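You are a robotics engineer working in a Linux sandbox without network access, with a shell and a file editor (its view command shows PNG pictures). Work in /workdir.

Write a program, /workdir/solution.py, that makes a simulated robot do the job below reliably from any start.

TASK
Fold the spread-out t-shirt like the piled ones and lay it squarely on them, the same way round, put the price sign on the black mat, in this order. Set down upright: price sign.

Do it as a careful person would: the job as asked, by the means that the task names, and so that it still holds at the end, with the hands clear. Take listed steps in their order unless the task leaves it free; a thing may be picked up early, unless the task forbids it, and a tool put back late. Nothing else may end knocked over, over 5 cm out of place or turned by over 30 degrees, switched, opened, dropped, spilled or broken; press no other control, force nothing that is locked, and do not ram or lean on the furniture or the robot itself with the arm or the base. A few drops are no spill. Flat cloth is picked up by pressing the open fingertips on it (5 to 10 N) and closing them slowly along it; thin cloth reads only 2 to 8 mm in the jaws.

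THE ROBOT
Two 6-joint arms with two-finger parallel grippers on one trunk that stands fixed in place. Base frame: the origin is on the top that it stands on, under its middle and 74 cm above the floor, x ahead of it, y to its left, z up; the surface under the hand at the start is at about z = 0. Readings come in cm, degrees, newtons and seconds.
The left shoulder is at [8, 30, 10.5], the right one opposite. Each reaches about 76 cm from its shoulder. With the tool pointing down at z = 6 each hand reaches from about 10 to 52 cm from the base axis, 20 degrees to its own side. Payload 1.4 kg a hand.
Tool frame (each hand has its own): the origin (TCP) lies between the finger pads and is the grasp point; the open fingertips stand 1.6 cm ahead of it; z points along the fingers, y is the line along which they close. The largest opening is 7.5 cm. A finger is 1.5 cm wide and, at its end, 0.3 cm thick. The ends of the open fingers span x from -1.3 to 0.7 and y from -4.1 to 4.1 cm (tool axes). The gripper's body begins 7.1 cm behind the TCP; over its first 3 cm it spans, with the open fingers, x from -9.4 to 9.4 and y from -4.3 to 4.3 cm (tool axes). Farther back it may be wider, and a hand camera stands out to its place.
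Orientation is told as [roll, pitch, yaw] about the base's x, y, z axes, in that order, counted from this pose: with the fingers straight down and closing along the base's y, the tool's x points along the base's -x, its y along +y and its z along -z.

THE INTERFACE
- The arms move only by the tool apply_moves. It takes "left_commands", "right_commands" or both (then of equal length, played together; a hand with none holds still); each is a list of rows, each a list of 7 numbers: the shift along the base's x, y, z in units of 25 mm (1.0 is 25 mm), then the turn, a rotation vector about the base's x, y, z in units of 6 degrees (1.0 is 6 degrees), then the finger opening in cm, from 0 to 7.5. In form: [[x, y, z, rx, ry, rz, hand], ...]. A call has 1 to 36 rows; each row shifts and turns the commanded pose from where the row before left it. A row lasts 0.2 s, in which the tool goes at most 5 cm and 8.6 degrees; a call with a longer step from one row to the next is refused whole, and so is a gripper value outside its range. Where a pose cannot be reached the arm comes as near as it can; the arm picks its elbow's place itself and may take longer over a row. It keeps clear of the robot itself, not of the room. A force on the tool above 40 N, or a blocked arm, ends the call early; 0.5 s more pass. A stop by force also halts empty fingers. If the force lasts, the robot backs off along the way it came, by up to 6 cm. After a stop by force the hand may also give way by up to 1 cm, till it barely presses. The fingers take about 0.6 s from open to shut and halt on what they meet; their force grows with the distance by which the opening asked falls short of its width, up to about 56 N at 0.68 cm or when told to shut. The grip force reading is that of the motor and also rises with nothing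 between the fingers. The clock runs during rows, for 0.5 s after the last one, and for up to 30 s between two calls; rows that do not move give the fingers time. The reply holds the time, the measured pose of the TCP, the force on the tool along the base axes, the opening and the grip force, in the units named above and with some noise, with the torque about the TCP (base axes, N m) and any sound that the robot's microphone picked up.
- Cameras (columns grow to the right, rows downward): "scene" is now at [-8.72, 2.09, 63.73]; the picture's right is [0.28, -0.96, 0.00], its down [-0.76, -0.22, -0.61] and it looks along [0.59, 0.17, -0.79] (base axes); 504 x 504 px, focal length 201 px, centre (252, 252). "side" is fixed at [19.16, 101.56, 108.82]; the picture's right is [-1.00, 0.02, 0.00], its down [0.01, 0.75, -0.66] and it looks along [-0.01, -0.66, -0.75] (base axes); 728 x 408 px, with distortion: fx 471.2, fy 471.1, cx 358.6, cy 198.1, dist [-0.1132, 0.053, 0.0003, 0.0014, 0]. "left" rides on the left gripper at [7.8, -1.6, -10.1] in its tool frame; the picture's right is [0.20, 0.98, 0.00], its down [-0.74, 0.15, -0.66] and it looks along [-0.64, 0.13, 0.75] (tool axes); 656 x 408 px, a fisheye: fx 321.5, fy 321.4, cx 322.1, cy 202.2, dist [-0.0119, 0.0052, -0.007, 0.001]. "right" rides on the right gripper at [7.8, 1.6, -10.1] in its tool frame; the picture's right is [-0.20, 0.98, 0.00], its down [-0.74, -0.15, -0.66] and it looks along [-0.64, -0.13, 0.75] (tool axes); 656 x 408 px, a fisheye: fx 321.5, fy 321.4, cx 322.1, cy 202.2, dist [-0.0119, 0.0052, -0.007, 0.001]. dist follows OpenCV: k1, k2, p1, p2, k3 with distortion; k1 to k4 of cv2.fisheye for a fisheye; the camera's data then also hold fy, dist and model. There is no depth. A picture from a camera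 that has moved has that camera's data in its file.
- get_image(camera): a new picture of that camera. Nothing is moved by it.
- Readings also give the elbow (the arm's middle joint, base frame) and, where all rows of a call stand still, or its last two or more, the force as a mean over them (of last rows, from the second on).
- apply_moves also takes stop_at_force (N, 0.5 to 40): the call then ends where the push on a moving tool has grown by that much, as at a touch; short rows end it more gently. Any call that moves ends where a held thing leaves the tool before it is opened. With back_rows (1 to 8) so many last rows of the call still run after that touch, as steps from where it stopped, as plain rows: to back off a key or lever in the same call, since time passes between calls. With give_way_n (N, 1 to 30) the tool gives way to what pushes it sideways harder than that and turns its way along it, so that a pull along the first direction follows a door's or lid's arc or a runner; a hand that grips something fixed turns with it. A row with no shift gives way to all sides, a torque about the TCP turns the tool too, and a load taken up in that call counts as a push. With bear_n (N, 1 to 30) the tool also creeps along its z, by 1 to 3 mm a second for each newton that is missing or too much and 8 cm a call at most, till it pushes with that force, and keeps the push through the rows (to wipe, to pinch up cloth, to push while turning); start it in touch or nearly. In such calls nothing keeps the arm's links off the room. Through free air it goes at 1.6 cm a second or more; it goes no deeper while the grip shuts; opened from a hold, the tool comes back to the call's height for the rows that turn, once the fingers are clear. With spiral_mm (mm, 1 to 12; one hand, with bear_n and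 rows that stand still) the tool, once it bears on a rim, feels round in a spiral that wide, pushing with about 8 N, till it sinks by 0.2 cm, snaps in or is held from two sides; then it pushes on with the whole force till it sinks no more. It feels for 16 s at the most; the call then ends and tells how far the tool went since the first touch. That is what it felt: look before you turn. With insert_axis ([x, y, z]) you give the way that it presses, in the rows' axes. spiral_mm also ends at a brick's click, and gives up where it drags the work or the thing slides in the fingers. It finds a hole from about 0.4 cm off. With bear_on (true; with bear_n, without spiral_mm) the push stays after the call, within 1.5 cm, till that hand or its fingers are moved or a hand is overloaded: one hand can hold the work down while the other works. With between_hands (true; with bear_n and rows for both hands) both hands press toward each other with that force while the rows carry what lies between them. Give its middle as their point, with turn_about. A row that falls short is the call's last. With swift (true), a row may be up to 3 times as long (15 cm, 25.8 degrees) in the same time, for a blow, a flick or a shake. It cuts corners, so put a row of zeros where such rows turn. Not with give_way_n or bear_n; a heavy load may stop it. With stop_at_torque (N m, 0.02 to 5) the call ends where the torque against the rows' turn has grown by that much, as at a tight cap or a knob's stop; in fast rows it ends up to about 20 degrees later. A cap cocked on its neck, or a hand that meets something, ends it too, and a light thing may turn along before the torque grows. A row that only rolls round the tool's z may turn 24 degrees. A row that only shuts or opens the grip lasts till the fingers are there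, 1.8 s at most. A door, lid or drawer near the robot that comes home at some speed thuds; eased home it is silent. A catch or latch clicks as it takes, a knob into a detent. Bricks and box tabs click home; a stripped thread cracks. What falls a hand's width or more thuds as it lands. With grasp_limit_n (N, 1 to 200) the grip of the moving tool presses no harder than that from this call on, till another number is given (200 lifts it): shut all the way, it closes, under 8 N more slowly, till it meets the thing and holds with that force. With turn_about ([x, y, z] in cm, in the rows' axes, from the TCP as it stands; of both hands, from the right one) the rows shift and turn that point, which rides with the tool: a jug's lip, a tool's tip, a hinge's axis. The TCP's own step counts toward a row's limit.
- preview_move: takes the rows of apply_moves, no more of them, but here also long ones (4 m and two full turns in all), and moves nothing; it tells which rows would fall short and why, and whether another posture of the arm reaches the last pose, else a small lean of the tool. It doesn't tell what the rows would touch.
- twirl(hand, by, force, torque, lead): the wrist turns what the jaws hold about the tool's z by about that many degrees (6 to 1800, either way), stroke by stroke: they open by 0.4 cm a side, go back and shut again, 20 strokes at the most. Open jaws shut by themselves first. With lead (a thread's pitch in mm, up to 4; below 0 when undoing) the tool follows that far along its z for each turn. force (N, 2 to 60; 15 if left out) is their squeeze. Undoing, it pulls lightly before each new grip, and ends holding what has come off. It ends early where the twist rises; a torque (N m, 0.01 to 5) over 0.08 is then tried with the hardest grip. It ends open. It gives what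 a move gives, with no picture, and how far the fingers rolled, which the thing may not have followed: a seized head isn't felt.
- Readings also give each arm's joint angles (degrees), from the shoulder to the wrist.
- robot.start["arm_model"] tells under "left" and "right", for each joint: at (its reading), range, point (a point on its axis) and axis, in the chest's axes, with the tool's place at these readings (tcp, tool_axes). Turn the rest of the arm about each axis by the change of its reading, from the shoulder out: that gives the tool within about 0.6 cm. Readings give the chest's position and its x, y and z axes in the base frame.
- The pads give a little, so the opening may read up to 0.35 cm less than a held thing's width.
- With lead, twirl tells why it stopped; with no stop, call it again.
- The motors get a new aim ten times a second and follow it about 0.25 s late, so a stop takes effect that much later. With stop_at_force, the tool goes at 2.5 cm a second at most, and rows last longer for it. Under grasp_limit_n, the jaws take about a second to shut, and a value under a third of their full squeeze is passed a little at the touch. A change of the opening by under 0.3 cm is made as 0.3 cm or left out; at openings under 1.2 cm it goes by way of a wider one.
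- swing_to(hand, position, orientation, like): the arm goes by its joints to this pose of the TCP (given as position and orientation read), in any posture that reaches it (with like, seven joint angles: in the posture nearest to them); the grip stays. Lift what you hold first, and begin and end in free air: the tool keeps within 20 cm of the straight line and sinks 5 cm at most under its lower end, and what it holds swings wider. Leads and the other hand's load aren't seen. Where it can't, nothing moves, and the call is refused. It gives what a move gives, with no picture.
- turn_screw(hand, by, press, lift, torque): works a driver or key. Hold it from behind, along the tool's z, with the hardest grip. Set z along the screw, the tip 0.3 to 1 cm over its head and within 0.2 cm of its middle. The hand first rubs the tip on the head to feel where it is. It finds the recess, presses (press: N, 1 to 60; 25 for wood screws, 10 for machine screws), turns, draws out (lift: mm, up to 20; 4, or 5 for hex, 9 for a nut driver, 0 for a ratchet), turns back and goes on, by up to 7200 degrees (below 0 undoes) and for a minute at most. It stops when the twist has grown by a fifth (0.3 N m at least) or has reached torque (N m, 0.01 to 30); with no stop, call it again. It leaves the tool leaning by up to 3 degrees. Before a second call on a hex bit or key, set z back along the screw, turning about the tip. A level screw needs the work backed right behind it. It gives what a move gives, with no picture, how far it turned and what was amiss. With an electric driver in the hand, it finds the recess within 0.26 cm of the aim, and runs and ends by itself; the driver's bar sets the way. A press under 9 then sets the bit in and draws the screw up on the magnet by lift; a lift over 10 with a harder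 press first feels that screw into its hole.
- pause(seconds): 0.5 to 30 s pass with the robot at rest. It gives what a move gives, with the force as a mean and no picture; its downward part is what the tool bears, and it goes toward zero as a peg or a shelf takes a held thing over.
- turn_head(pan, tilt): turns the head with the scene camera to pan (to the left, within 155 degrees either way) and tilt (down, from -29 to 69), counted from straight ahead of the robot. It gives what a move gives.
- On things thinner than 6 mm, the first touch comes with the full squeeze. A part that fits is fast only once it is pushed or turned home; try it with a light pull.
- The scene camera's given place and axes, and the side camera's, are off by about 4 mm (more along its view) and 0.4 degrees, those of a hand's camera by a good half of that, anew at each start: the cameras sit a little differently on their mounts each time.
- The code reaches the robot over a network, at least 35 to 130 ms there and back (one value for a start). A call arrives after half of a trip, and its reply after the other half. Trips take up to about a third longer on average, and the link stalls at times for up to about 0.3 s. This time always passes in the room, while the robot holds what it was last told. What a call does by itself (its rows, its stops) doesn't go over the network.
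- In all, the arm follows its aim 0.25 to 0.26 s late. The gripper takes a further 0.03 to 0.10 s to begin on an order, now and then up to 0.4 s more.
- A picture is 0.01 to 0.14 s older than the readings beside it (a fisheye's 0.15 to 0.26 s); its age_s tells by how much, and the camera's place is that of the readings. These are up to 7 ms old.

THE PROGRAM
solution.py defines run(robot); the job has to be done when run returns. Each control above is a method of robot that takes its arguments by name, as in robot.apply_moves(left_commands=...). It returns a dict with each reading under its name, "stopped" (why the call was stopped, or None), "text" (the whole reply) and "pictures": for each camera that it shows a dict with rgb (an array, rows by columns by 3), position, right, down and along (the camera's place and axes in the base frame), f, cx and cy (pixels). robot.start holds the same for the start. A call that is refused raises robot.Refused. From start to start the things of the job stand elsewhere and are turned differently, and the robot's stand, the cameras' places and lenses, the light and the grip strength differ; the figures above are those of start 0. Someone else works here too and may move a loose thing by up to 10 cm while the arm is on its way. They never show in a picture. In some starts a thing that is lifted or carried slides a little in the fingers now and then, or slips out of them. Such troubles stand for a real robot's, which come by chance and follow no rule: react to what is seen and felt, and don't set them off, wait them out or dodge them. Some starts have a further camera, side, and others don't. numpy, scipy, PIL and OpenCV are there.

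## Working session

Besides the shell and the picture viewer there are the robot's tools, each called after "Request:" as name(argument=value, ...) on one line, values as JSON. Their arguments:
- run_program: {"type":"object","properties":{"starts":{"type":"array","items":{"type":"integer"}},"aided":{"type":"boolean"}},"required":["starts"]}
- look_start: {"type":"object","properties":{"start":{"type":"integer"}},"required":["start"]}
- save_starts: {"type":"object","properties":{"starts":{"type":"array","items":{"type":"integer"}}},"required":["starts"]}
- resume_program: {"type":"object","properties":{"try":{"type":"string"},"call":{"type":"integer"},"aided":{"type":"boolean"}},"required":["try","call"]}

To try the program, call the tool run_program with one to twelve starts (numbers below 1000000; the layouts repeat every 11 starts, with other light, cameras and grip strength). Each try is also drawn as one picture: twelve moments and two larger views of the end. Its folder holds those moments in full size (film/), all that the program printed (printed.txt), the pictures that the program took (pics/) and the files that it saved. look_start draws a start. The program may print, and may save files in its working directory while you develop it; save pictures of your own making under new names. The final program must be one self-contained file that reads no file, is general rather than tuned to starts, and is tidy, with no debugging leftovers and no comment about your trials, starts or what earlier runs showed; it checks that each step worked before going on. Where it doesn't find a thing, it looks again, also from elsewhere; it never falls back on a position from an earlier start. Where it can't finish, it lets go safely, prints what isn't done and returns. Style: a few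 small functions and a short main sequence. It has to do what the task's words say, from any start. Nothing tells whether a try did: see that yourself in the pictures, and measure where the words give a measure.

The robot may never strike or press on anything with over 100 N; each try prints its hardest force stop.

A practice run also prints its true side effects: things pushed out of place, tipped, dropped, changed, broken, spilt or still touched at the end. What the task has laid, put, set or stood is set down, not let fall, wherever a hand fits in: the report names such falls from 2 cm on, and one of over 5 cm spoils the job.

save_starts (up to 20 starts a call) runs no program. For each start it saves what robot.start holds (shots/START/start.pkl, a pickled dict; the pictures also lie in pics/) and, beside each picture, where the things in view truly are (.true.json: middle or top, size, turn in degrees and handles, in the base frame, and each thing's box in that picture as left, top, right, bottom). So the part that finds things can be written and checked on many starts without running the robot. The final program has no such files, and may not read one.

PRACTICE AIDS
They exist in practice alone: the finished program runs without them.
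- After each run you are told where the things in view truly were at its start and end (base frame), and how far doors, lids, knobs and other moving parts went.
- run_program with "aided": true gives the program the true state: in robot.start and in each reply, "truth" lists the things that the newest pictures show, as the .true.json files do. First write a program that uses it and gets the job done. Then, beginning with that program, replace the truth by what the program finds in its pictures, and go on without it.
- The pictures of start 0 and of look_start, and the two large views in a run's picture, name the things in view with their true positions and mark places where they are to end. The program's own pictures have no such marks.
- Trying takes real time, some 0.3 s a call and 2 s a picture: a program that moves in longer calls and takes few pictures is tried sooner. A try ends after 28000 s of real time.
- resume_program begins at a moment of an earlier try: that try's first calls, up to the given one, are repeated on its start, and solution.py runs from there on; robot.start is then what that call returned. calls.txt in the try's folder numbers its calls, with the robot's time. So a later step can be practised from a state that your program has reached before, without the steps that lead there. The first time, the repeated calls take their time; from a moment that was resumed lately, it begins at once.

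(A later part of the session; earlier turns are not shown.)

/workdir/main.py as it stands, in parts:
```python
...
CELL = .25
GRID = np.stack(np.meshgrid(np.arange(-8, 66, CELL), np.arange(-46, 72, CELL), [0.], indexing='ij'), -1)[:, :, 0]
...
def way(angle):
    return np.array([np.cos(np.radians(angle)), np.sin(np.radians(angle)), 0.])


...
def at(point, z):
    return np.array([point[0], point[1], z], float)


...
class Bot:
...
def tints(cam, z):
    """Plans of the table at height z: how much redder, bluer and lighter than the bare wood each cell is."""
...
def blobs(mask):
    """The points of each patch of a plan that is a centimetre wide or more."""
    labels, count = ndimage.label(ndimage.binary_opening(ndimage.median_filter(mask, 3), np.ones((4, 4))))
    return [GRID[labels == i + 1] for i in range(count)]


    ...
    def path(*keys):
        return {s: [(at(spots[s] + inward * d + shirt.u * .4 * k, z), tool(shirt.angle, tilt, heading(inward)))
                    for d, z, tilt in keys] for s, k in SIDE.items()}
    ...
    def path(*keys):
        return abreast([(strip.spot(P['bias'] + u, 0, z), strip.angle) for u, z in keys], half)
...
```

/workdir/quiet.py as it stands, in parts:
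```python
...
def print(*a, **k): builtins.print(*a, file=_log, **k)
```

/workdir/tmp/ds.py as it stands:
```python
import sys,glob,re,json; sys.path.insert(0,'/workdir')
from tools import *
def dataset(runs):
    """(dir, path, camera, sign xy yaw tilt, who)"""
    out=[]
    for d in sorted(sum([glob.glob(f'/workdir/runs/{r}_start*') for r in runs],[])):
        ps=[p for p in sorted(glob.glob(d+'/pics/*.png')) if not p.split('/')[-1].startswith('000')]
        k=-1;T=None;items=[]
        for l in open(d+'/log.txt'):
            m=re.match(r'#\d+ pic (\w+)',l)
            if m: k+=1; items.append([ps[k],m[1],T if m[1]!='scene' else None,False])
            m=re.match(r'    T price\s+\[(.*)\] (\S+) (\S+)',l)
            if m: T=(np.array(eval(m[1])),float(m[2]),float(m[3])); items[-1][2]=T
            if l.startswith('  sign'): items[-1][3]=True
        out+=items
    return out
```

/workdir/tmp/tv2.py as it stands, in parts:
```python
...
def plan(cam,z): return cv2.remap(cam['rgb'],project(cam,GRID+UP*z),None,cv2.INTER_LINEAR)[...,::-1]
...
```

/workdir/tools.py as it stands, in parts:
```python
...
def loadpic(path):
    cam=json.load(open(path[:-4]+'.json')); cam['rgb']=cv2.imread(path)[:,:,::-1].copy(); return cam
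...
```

```bash
cd /workdir && cat > tmp/sg11.py <<'E'
import sys,pickle; sys.path.insert(0,'/workdir/tmp')
from ds import *
from main import *
np.set_printoptions(precision=2,suppress=True,linewidth=220)
def scores(plans,brown,region,ec,pw):
    def mean(plan, part):
        return plan.take(cells[:, None] + offsets[part], mode='clip').mean(1)
    cells = np.flatnonzero(region & (ndimage.uniform_filter(brown * 1., 9) > .6))
    slopes, patch = np.array(np.gradient(plans, axis=(1, 2))), GRID[:41, :41] - GRID[20, 20]
    offsets = np.int32(np.round(patch @ [GRID.shape[1], 1, 0] / CELL)); best=np.zeros(len(cells))
    for angle in range(0, 180, 3):
        u, v = way(angle), way(angle + 90)
        score = mean(brown, (abs(patch @ u) < 3.6) & (abs(patch @ v) < 1.2)) ** pw
        for across, along, half, span in (u, v, 4, 1.6), (v, u, 1.6, 4):
            edges = np.minimum(abs(np.tensordot(across[:2], slopes, 1)).sum(0) / ec, 1)
            for side in half, -half:
                score *= mean(edges, (abs(patch @ across - side) < CELL) & (abs(patch @ along) < span)) ** (span / 4)
        best=np.maximum(best,score)
    return GRID.reshape(-1,3)[cells],best
items=[];seen=set()
for p,c,T,used in dataset(['025']):
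    if not used or T is None or T[2]: continue
    key=(p.split('/')[3],c,tuple(T[0]))
    if key in seen: continue
    seen.add(key); items.append((p[14:],c,T,np.nan_to_num(tints(loadpic(p),6))))
for name,ec,pw,f in (('a',.2,3,lambda r,b,l:(l<-.1)&(r+b>.03)&((r+b<.55)|(l<-1.2))&(r-b>-.17)),
               ('b',.12,3,lambda r,b,l:(l<-.1)&(r+b>.03)&((r+b<.55)|(l<-1.2))&(r-b>-.17)),
               ('c',.12,2,lambda r,b,l:(l<-.05)&(r>0)&((r+b<.55)|(l<-1.2))),):
    R=[]
    for p,c,T,pl in items:
        region=(pl[2]>-1.25)&(GRID[...,0]<52) if c=='scene' else np.linalg.norm(GRID-at(T[0],0),axis=2)<12
        pts,sc=scores(pl,f(*pl),region,ec,pw); d=np.linalg.norm(pts[:,:2]-T[0][:2],axis=1)
        top=pts[np.argmax(np.where(d<(1.5 if c=='scene' else 6),sc,0))]; d2=np.linalg.norm(pts-top,axis=1)
        R.append((sc[d2<.1].max(),sc[d2>1.5].max(initial=0),sc[d2>8].max(initial=0),c,p))
    for cam in ('scene','hand'):
        Q=[r for r in R if (r[3]=='scene')==(cam=='scene')]
        print(name,cam,'true',np.sort([r[0] for r in Q])[:8],'far',np.sort([r[2] for r in Q])[-5:],'margin',np.sort([r[0]-r[1] for r in Q])[:5],[r[4] for r in sorted(Q)[:3]])
E
time python3 tmp/sg11.py
```

```text
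a scene true [0.64 0.7  0.71 0.74 0.74 0.75 0.76 0.77] far [0.54 0.57 0.58 0.59 0.74] margin [0.08 0.16 0.18 0.2  0.23] ['025_start3/pics/226_scene.png', '025_start9/pics/183_scene.png', '025_start2/pics/005_scene.png']
a hand true [0.4  0.49 0.5  0.54 0.64 0.7  0.71 0.79] far [0.27 0.29 0.34 0.44 0.51] margin [0.02 0.27 0.33 0.34 0.34] ['025_start2/pics/014_right.png', '025_start3/pics/258_left.png', '025_start8/pics/018_right.png']
b scene true [0.8  0.85 0.88 0.89 0.9  0.91 0.91 0.91] far [0.81 0.83 0.83 0.83 0.88] margin [0.04 0.05 0.07 0.08 0.09] ['025_start3/pics/226_scene.png', '025_start2/pics/005_scene.png', '025_start10/pics/005_scene.png']
b hand true [0.46 0.57 0.59 0.73 0.74 0.77 0.83 0.89] far [0.45 0.45 0.59 0.75 0.84] margin [-0.18  0.09  0.27  0.29  0.29] ['025_start2/pics/014_right.png', '025_start3/pics/258_left.png', '025_start8/pics/018_right.png']
c scene true [0.85 0.88 0.89 0.91 0.91 0.91 0.91 0.92] far [0.78 0.83 0.83 0.83 0.88] margin [0.05 0.08 0.09 0.09 0.1 ] ['025_start2/pics/005_scene.png', '025_start10/pics/005_scene.png', '025_start8/pics/005_scene.png']
c hand true [0.54 0.59 0.66 0.73 0.83 0.87 0.89 0.89] far [0.59 0.61 0.69 0.78 0.84] margin [-0.2   0.09  0.1   0.11  0.12] ['025_start3/pics/258_left.png', '025_start8/pics/018_right.png', '025_start2/pics/014_right.png']
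real	2m38.406s
user	5m1.490s
sys	0m9.684s
```

```bash
cd /workdir && cat > tmp/m2.py <<'E'
import sys,pickle; sys.path.insert(0,'/workdir/tmp')
from ds import *
from main import *
np.set_printoptions(precision=2,suppress=True,linewidth=220)
ims=[]
for s,n in ((1,174),(3,205),(7,219),(9,206),(10,178)):
    p=[q for q in sorted(glob.glob(f'runs/025_start{s}/pics/*scene.png')) if int(q.split('/')[-1][:3])>=n-1][0]
    cam=loadpic(p); red,blue,light=tints(cam,.2)
    m=(abs(GRID[...,0]-21)<4)&(abs(GRID[...,1]-47)<5); print(p,[np.percentile(a[m],[2,50,98]) for a in(red,blue,light)])
    for mask in ((light < -.5) & (red - blue < -.1),(light < -.5) & (red <.12)):
        for points in blobs(mask):
            centre, size, angle = cv2.minAreaRect(np.float32(points[:, :2]))
            if min(size)>5 and max(size)<25: print('   ',np.array(centre),np.array(size),'%.2f'%(len(points) * CELL ** 2/size[0]/size[1]))
        print()
E
python3 tmp/m2.py; grep -v "T shirt\|T folded\|rest<" runs/025_start9/log.txt | awk '/approach_sign/{f=1} f' | cut -c1-140 | head -40
```

```text
runs/025_start1/pics/174_scene.png [array([-0.05, -0.04,  0.03]), array([0.04, 0.18, 0.19]), array([-1.06, -0.96, -0.82])]
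    [-1.75 -0.25] [ 8.5 12.5] 0.80
    [  5.12 -23.75] [8.   5.75] 0.84
    [  6.99 -33.91] [10.78 10.54] 0.65
    [ 5.38 24.38] [6.75 5.75] 0.74
    [20.25 47.  ] [10.5  8.5] 1.01
    [57.   -9.04] [ 7.59 18.34] 0.47
    [59.44 -1.42] [ 7.33 11.38] 0.52
    [62.09  6.49] [ 5.54 10.16] 0.61

    [-1.75 -0.38] [ 8.75 12.5 ] 0.79
    [  5.66 -29.55] [11.83 21.23] 0.64
    [ 5.38 24.88] [8.75 6.75] 0.85
    [20.25 47.12] [11.25  9.5 ] 1.03
    [ 62.88 -21.38] [5.25 5.75] 0.80

runs/025_start3/pics/207_scene.png [array([-0.07, -0.05,  0.05]), array([0.02, 0.2 , 0.23]), array([-1.11, -0.99, -0.19])]
    [-2.14 -1.5 ] [15.34  8.9 ] 0.69
    [  5.75 -24.62] [8.25 6.  ] 0.78
    [ 5.62 23.88] [7.25 5.75] 0.77
    [  7.65 -35.43] [10.84 11.18] 0.64
    [20.5 46. ] [10.   8.5] 1.00
    [61.38  4.38] [6.75 8.75] 0.58
    [62.9  -3.22] [ 7.57 12.3 ] 0.49

    [-2.1  -1.55] [15.22  9.06] 0.70
    [  6.17 -30.95] [12.13 21.97] 0.64
    [ 5.62 23.88] [8.25 6.75] 0.89
    [ 8.67 33.49] [14.16  5.62] 0.41
    [20.5 46. ] [11.   9.5] 1.03
    [ 63.12 -21.5 ] [6.5  5.25] 0.77

runs/025_start7/pics/219_scene.png [array([-0.04, -0.02,  0.02]), array([0.07, 0.13, 0.16]), array([-1.05, -0.91, -0.77])]
    [-1.87 -0.63] [13.42  7.66] 0.80
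    [  5.75 -23.62] [6.75 6.  ] 0.75
    [20.62 47.5 ] [10.    8.25] 1.04
    [61.22 -1.28] [9.06 6.27] 0.60
    [ 62.3  -11.39] [5.64 5.81] 0.69

    [-1.81 -0.67] [13.37  7.86] 0.81
    [ 5.62 25.  ] [9.   6.75] 0.81
    [  6.35 -29.97] [11.56 21.2 ] 0.66
    [20.62 47.62] [11.25  9.75] 1.02
    [57.8   8.78] [ 5.44 19.41] 0.40
    [62.08 -5.19] [14.8  19.25] 0.43

runs/025_start9/pics/206_scene.png [array([-0.05, -0.03,  0.01]), array([0.12, 0.16, 0.18]), array([-1.01, -0.9 , -0.77])]
    [-1.74 -0.13] [13.19  8.4 ] 0.78
    [  5.62 -23.5 ] [7.   5.75] 0.83
    [  6.99 -34.99] [ 8.63 11.12] 0.57
    [ 5.75 24.25] [6.5 5.5] 0.77
    [20.62 47.25] [10.    8.25] 1.03
    [60.11 -0.76] [7.86 5.92] 0.77
    [63.08  5.7 ] [5.02 8.52] 0.62

    [-1.73 -0.26] [13.19  8.65] 0.79
    [  6.09 -29.88] [11.69 21.65] 0.64
    [ 5.62 25.12] [9.25 6.75] 0.80
    [20.75 47.12] [ 9.5  11.25] 1.01

runs/025_start10/pics/178_scene.png [array([-0.07, -0.05, -0.  ]), array([0.09, 0.16, 0.18]), array([-1.03, -0.93, -0.79])]
    [-1.42 -1.51] [15.67  8.08] 0.78
    [  6.62 -24.25] [8.   5.75] 0.82
    [ 6.62 23.88] [6.75 5.75] 0.80
    [  8.76 -34.78] [10.9  10.93] 0.64
    [21.75 46.75] [10.   8.5] 1.02
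    [62.7  -4.12] [14.11 17.76] 0.38

    [-1.4  -1.54] [15.58  8.25] 0.79
    [  7.24 -30.25] [11.92 21.35] 0.67
    [ 6.62 25.62] [11.25  6.75] 0.72
    [21.62 46.75] [11.    9.25] 1.05

#134 251s approach_sign<carry_sign<move_sign |r [  3.3 -15.   13.2] k-15 t19 F[1 1 2] g7.45
#136 pic right
  sign <[  3.2 -15.8] a=162.0 0.0x0.0> 0.81
#137 255s carry_sign<move_sign |r [  3.5 -14.5   3.7] k-3 t19 F[-1  2  0] g7.45 STOP stopped in row 6 (right hand): the arm was blocked; the
#138 258s carry_sign<move_sign |r [  3.7 -15.1  13.8] k-13 t20 F[ 2  0 -2] g7.50
#142 pic scene
    T price  [4.1, -14.7, 3.0] -14.0 0
  sign <[  3.8 -14. ] a=168.0 0.0x0.0> 0.76
  SEEN the upright sign <[  3.8 -14. ] a=168.0 0.0x0.0>
#146 pic scene
    T price  [4.1, -14.7, 3.0] -14.0 0
  sign <[  3.8 -14. ] a=168.0 0.0x0.0> 0.76
  SEEN the upright sign <[  3.8 -14. ] a=168.0 0.0x0.0>
#147 preview_move right hand would fall short: row 5 (row 5: the arm would meet the robot's body; short by 0.5 cm and 0.0 degrees; no clea
#148 preview_move right hand would fall short: row 5 (row 5: the arm would meet the robot's body; short by 2.4 cm and 0.0 degrees; no clea
#149 preview_move every row is in reach
#150 279s approach_sign<carry_sign<move_sign |r [  3.8 -14.4  14.3] k-13 t20 F[0 1 1] g7.50
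#152 pic right
  sign <[  3.5 -15.2] a=162.0 0.0x0.0> 0.79
#153 282s carry_sign<move_sign |r [  3.6 -13.5   3.8] k-2 t20 F[-2  0  0] g7.50 STOP stopped in row 6 (right hand): the arm was blocked; the
#154 285s carry_sign<move_sign |r [  3.8 -14.2  13.8] k-11 t20 F[ 2 -1 -1] g7.50
#158 pic scene
    T price  [4.3, -13.7, 3.0] -14.0 0
  sign <[  4. -13.] a=168.0 0.0x0.0> 0.70
  SEEN the upright sign <[  4. -13.] a=168.0 0.0x0.0>
#162 pic scene
    T price  [4.3, -13.7, 3.0] -14.0 0
  sign <[  4. -13.] a=168.0 0.0x0.0> 0.67
  SEEN the upright sign <[  4. -13.] a=168.0 0.0x0.0>
#163 preview_move every row is in reach
#164 306s approach_sign<carry_sign<move_sign |r [  4.2 -13.3  14.3] k-2 t2 F[ 1 -1 -1] g7.50
#166 pic right
  sign <[  3.2 -14. ] a=165.0 0.0x0.0> 0.85
#167 310s carry_sign<move_sign |r [  4.1 -13.3   2.9] k1 t1 F[-1 -1  2] g7.50
#168 311s carry_sign<move_sign |r [  3.9 -12.9   2.8] k-0 t1 F[-2  0  3] g3.15
#169 318s carry_sign<move_sign |r [25.8  1.5  4.3] k0 t0 F[-5 -6 -2] g3.15
#170 319s carry_sign<move_sign |r [26.   1.9  3.1] k-0 t0 F[-4 -5 -1] g3.15
#171 320s carry_sign<move_sign |r [26.1  2.1  3. ] k0 t0 F[-1 -1  3] g3.15
#172 323s carry_sign<move_sign |r [26.4  2.  12.9] k4 t4 F[2 5 0] g7.50
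#176 pic scene
```

```bash
cd /workdir && for s in 1 3 5 6 7 8 9 10; do echo == $s $(head -1 runs/025_start$s/log.txt | grep -o "'sf.*'ru': [0-9]*"); grep "SEEN the shirt" runs/025_start$s/log.txt | cut -c18- | tr '\n' ' '; echo; awk '/ stack \|/{f=1} f' runs/025_start$s/log.txt | grep -m1 "T shirt"; grep "T folded" runs/025_start$s/log.txt | head -0;  awk '/fetch_pile/{f=1} f' runs/025_start$s/log.txt | grep -m2 "T folded" | tr '\n' ' '; echo; done; python3 -c "
import json,glob
print(json.dumps(json.load(open(glob.glob('shots/0/pics/*scene.true.json')[0])))[:1500])"
```

```text
== 1 'sf': 3, 'sv': 4, 'stretch': 2, 'lu': 16, 'ru': 14
or the pile (<[29.6  4.2] a=10.3 43.3x32.3>, <[42.7 52.4] a=1.5 22.2x17.5>) <[30.9  8.9] a=58.0 42.7x31.7> <[29.2  8.8] a=58.2 42.2x23.1> <[30.6  7. ] a=61.3 42.2x17.9> <[29.   8.7] a=-2.0 42.4x17.3> <[20.   8.7] a=-5.3 22.3x18.5> 
    T shirt [[38.2, -2.1, 4.4], [58.0, 0.2, 4.7], [56.7, 18.0, 6.1], [38.6, 18.0, 6.1]] 8.5 own [[38.2, 3.7, 4.6], [38.4, 15.1, 4.8], [44.6, 6.2, 5.1], [44.6, 11.2, 5.4]] neck [37.5, 8.1, 4.9]
    T folded [46.9, 23.2, 3.1] 87.0 0     T folded [45.4, 22.8, 1.0] 88.0 0 
== 3 'sf': 3, 'sv': 4, 'stretch': 1.0, 'lu': 17, 'ru': 16
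or the pile (<[35.6 11.3] a=3.9 43.1x32.1>, <[42.7 51.2] a=2.2 21.8x17.1>) <[30.9  9.1] a=60.2 42.9x31.9> <[29.9  9. ] a=61.7 42.8x24.5> <[31.5  7.7] a=64.2 42.2x16.6> <[29.5  9.5] a=-2.5 42.2x16.3> <[21.3 10.1] a=-1.7 22.0x16.8> 
    T shirt [[39.9, -0.8, 4.9], [59.1, 1.6, 5.1], [57.2, 16.9, 6.2], [39.2, 19.2, 3.9]] 7.8 own [[38.9, 5.0, 4.9], [38.3, 13.9, 5.0], [46.3, 5.3, 5.4], [45.0, 15.0, 5.1]] neck [38.0, 8.0, 4.9]
    T folded [47.6, 23.1, 3.1] 89.0 0     T folded [45.7, 22.5, 1.0] 90.0 0 
== 5 'sf': 3, 'sv': 4, 'stretch': 2, 'lu': 16, 'ru': 14
or the pile (<[32.6 12.8] a=1.6 43.9x32.5>, <[43.3 52.6] a=1.6 22.3x17.6>) <[31.7  9.1] a=59.7 42.7x31.9> <[31.1  9.1] a=61.7 43.3x24.4> <[32.8  7.9] a=63.2 42.6x16.5> <[29.9  9.9] a=-3.2 43.2x15.9> <[21.4 10.9] a=-7.8 23.2x16.3> 
    T shirt [[57.9, -1.2, 6.6], [58.7, 14.9, 6.3], [39.0, 16.4, 5.6], [38.0, -0.5, 5.0]] 8.4 own [[41.7, 3.3, 5.0], [40.5, 14.3, 4.9], [46.8, 3.9, 5.4], [46.0, 6.8, 4.8]] neck [38.0, 8.6, 4.3]
    T folded [46.1, 42.2, 1.0] 85.0 0     T folded [49.2, 44.1, 3.1] 86.0 0 
== 6 'sf': 5, 'sv': 4, 'stretch': 0.5, 'lu': 16, 'ru': 14
or the pile (<[35.8  5.3] a=1.4 44.5x32.9>, <[44.5 53.4] a=2.4 23.0x17.8>) <[31.9  7.4] a=59.5 44.4x33.0> <[31.3  7.3] a=58.2 44.0x26.7> <[33.2  6.3] a=60.4 43.4x18.0> <[30.  10.3] a=0.4 42.9x17.5> <[22.1  9.8] a=7.1 23.6x18.5> 
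    T shirt [[40.0, 2.5, 5.3], [59.2, 5.7, 4.9], [57.2, 22.3, 5.3], [36.2, 21.1, 5.4]] 8.1 own [[39.7, 7.7, 5.2], [40.0, 18.6, 5.2], [43.7, 12.1, 5.4], [44.3, 12.5, 4.6]] neck [36.7, 12.5, 4.3]
    T folded [46.4, 22.4, 3.1] 89.0 0     T folded [45.9, 39.5, 3.1] 93.0 0 
== 7 'sf': 3, 'sv': 4, 'stretch': 1.0, 'lu': 17, 'ru': 16
or the pile (<[31.   9.4] a=0.7 43.8x32.5>, <[43.3 53.1] a=1.3 22.3x17.7>) <[32.6  9.4] a=63.1 43.7x32.4> <[31.7  9.7] a=63.4 43.3x24.3> <[33.4  9.1] a=63.8 43.0x17.5> <[28.2  9.7] a=-0.8 43.5x17.2> <[19.6 10.6] a=-6.5 22.6x18.5> 
    T shirt [[36.4, -0.5, 4.3], [56.5, 0.6, 5.5], [55.7, 16.7, 6.0], [37.3, 18.7, 5.6]] 8.4 own [[36.4, 4.8, 5.2], [38.1, 14.2, 5.1], [40.9, 5.1, 6.1], [42.5, 11.1, 4.6]] neck [36.1, 7.5, 4.7]
    T folded [45.5, 43.1, 3.1] 84.0 0     T folded [44.0, 39.8, 1.0] 85.0 0 
== 8 'sf': 3, 'sv': 4, 'stretch': 1.0, 'lu': 16, 'ru': 14
or the pile (<[31.1  8.6] a=8.4 43.3x32.2>, <[42.8 52.4] a=1.7 21.8x17.3>) <[29.6  9.1] a=54.3 42.8x32.0> <[30.9  7.9] a=60.2 43.1x32.0> <[29.5  7.6] a=61.9 42.7x21.9> <[30.8  6.2] a=62.7 42.1x15.0> <[29.1  9.3] a=-1.6 42.1x14.7> <[21.2  9.3] a=-0.8 21.8x15.4> 
    T shirt [[39.1, 0.2, 5.2], [56.4, 2.0, 5.0], [57.5, 17.2, 6.3], [38.3, 19.3, 4.2]] 8.7 own [[38.2, 6.8, 4.4], [37.5, 13.6, 4.3], [45.2, 7.9, 5.7], [45.5, 5.3, 6.7]] neck [36.8, 11.6, 4.4]
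    T folded [46.9, 22.9, 3.1] 82.0 0     T folded [47.5, 33.5, 3.1] 93.0 0 
== 9 'sf': 3, 'sv': 4, 'stretch': 2, 'lu': 16, 'ru': 14
or the pile (<[35.7 10.7] a=0.7 43.4x32.2>, <[43.3 52.5] a=1.9 22.0x17.5>) <[31.5  9.2] a=60.2 42.9x31.8> <[30.6  9.2] a=62.2 43.2x24.8> <[32.1  8.1] a=64.2 42.5x17.3> <[28.9  9.7] a=-1.3 42.6x16.7> <[20.5 10.5] a=-7.6 22.4x17.8> 
    T shirt [[36.8, -0.9, 5.0], [56.9, 1.5, 6.0], [56.7, 15.8, 5.8], [38.2, 18.7, 3.8]] 8.2 own [[37.1, 5.0, 5.1], [37.3, 12.6, 5.1], [42.8, 4.5, 5.3], [41.9, 11.9, 5.1]] neck [35.8, 8.6, 5.0]
    T folded [46.2, 23.5, 3.1] 85.0 0     T folded [44.7, 23.2, 1.0] 86.0 0 
== 10 'sf': 5, 'sv': 4, 'stretch': 0.5, 'lu': 16, 'ru': 14
or the pile (<[35.7 10.5] a=6.0 43.7x32.5>, <[44.3 52.3] a=2.4 22.4x17.5>) <[32.6  8.2] a=61.5 43.3x32.5> <[31.6  8.3] a=61.0 43.3x26.1> <[32.9  7.1] a=60.4 42.9x18.4> <[28.8 10.7] a=-0.4 43.3x17.2> <[21.  11.1] a=-1.6 23.3x18.6> 
    T shirt [[37.8, 0.0, 5.0], [57.3, 0.6, 6.0], [58.4, 18.7, 6.3], [36.5, 20.5, 5.0]] 7.6 own [[39.1, 3.9, 5.1], [41.3, 12.5, 5.0], [41.5, 6.6, 5.1], [44.1, 13.8, 5.1]] neck [35.7, 9.9, 4.3]
    T folded [47.1, 22.9, 3.1] 84.0 0     T folded [44.2, 53.5, 3.1] 90.0 0 
{"time_s": 0.0, "things": [{"name": "red t-shirt", "centre": [34.5, 12.1, 0.2], "corners": [[26.9, -14.5, 0.3], [59.9, -0.9, 0.2], [54.9, 32.0, 0.2], [19.4, 35.4, 0.3]], "top_z": 0.8, "own_corners": [[59.9, -0.9, 0.2], [54.9, 32.0, 0.2], [19.4, 35.4, 0.3], [26.9, -14.5, 0.3]], "lies_open": 1.0, "neck": [14.4, 9.1, 0.2], "box": [184, 216, 330, 319]}, {"name": "price sign", "centre": [16.4, -16.8, 3.0], "size": [8.0, 3.2, 6.0], "yaw": 103.0, "tilt": 0, "foot_top_z": [0.0, 6.0], "box": [320, 317, 356, 335]}, {"name": "black mat", "top": [21.0, 47.0, 0.2], "size": [11.6, 10.0], "yaw": 90.0}, {"name": "folded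 red t-shirt", "centre": [44.2, 52.2, 3.1], "size": [18.9, 22.9, 2.1], "yaw": 91.0, "tilt": 0, "foot_top_z": [2.1, 4.2], "box": [145, 204, 199, 239]}, {"name": "folded red t-shirt", "centre": [43.1, 52.9, 1.0], "size": [18.9, 22.9, 2.1], "yaw": 89.0, "tilt": 0, "foot_top_z": [-0.2, 2.2], "box": [145, 212, 201, 243]}]}
```

```bash
cd /workdir && ls runs/025_start1/film runs/025_start1/pics | grep -v "scene\.\(png\|json\)" | head -40; python3 - <<'E'
import cv2
im=cv2.imread('runs/025_start1/film.png'); print(im.shape)
E
```

```text
runs/025_start1/film:
00_0s.png
01_22s.png
02_41s.png
03_75s.png
04_96s.png
05_125s.png
06_145s.png
07_184s.png
08_208s.png
09_257s.png
10_294s.png
11_338s.png

runs/025_start1/pics:
000_left.json
000_left.png
000_right.json
000_right.png
000_side.json
000_side.png
159_right.json
159_right.png
182_left.json
182_left.png
190_left.json
190_left.png
198_left.json
198_left.png
(1000, 1280, 3)
```

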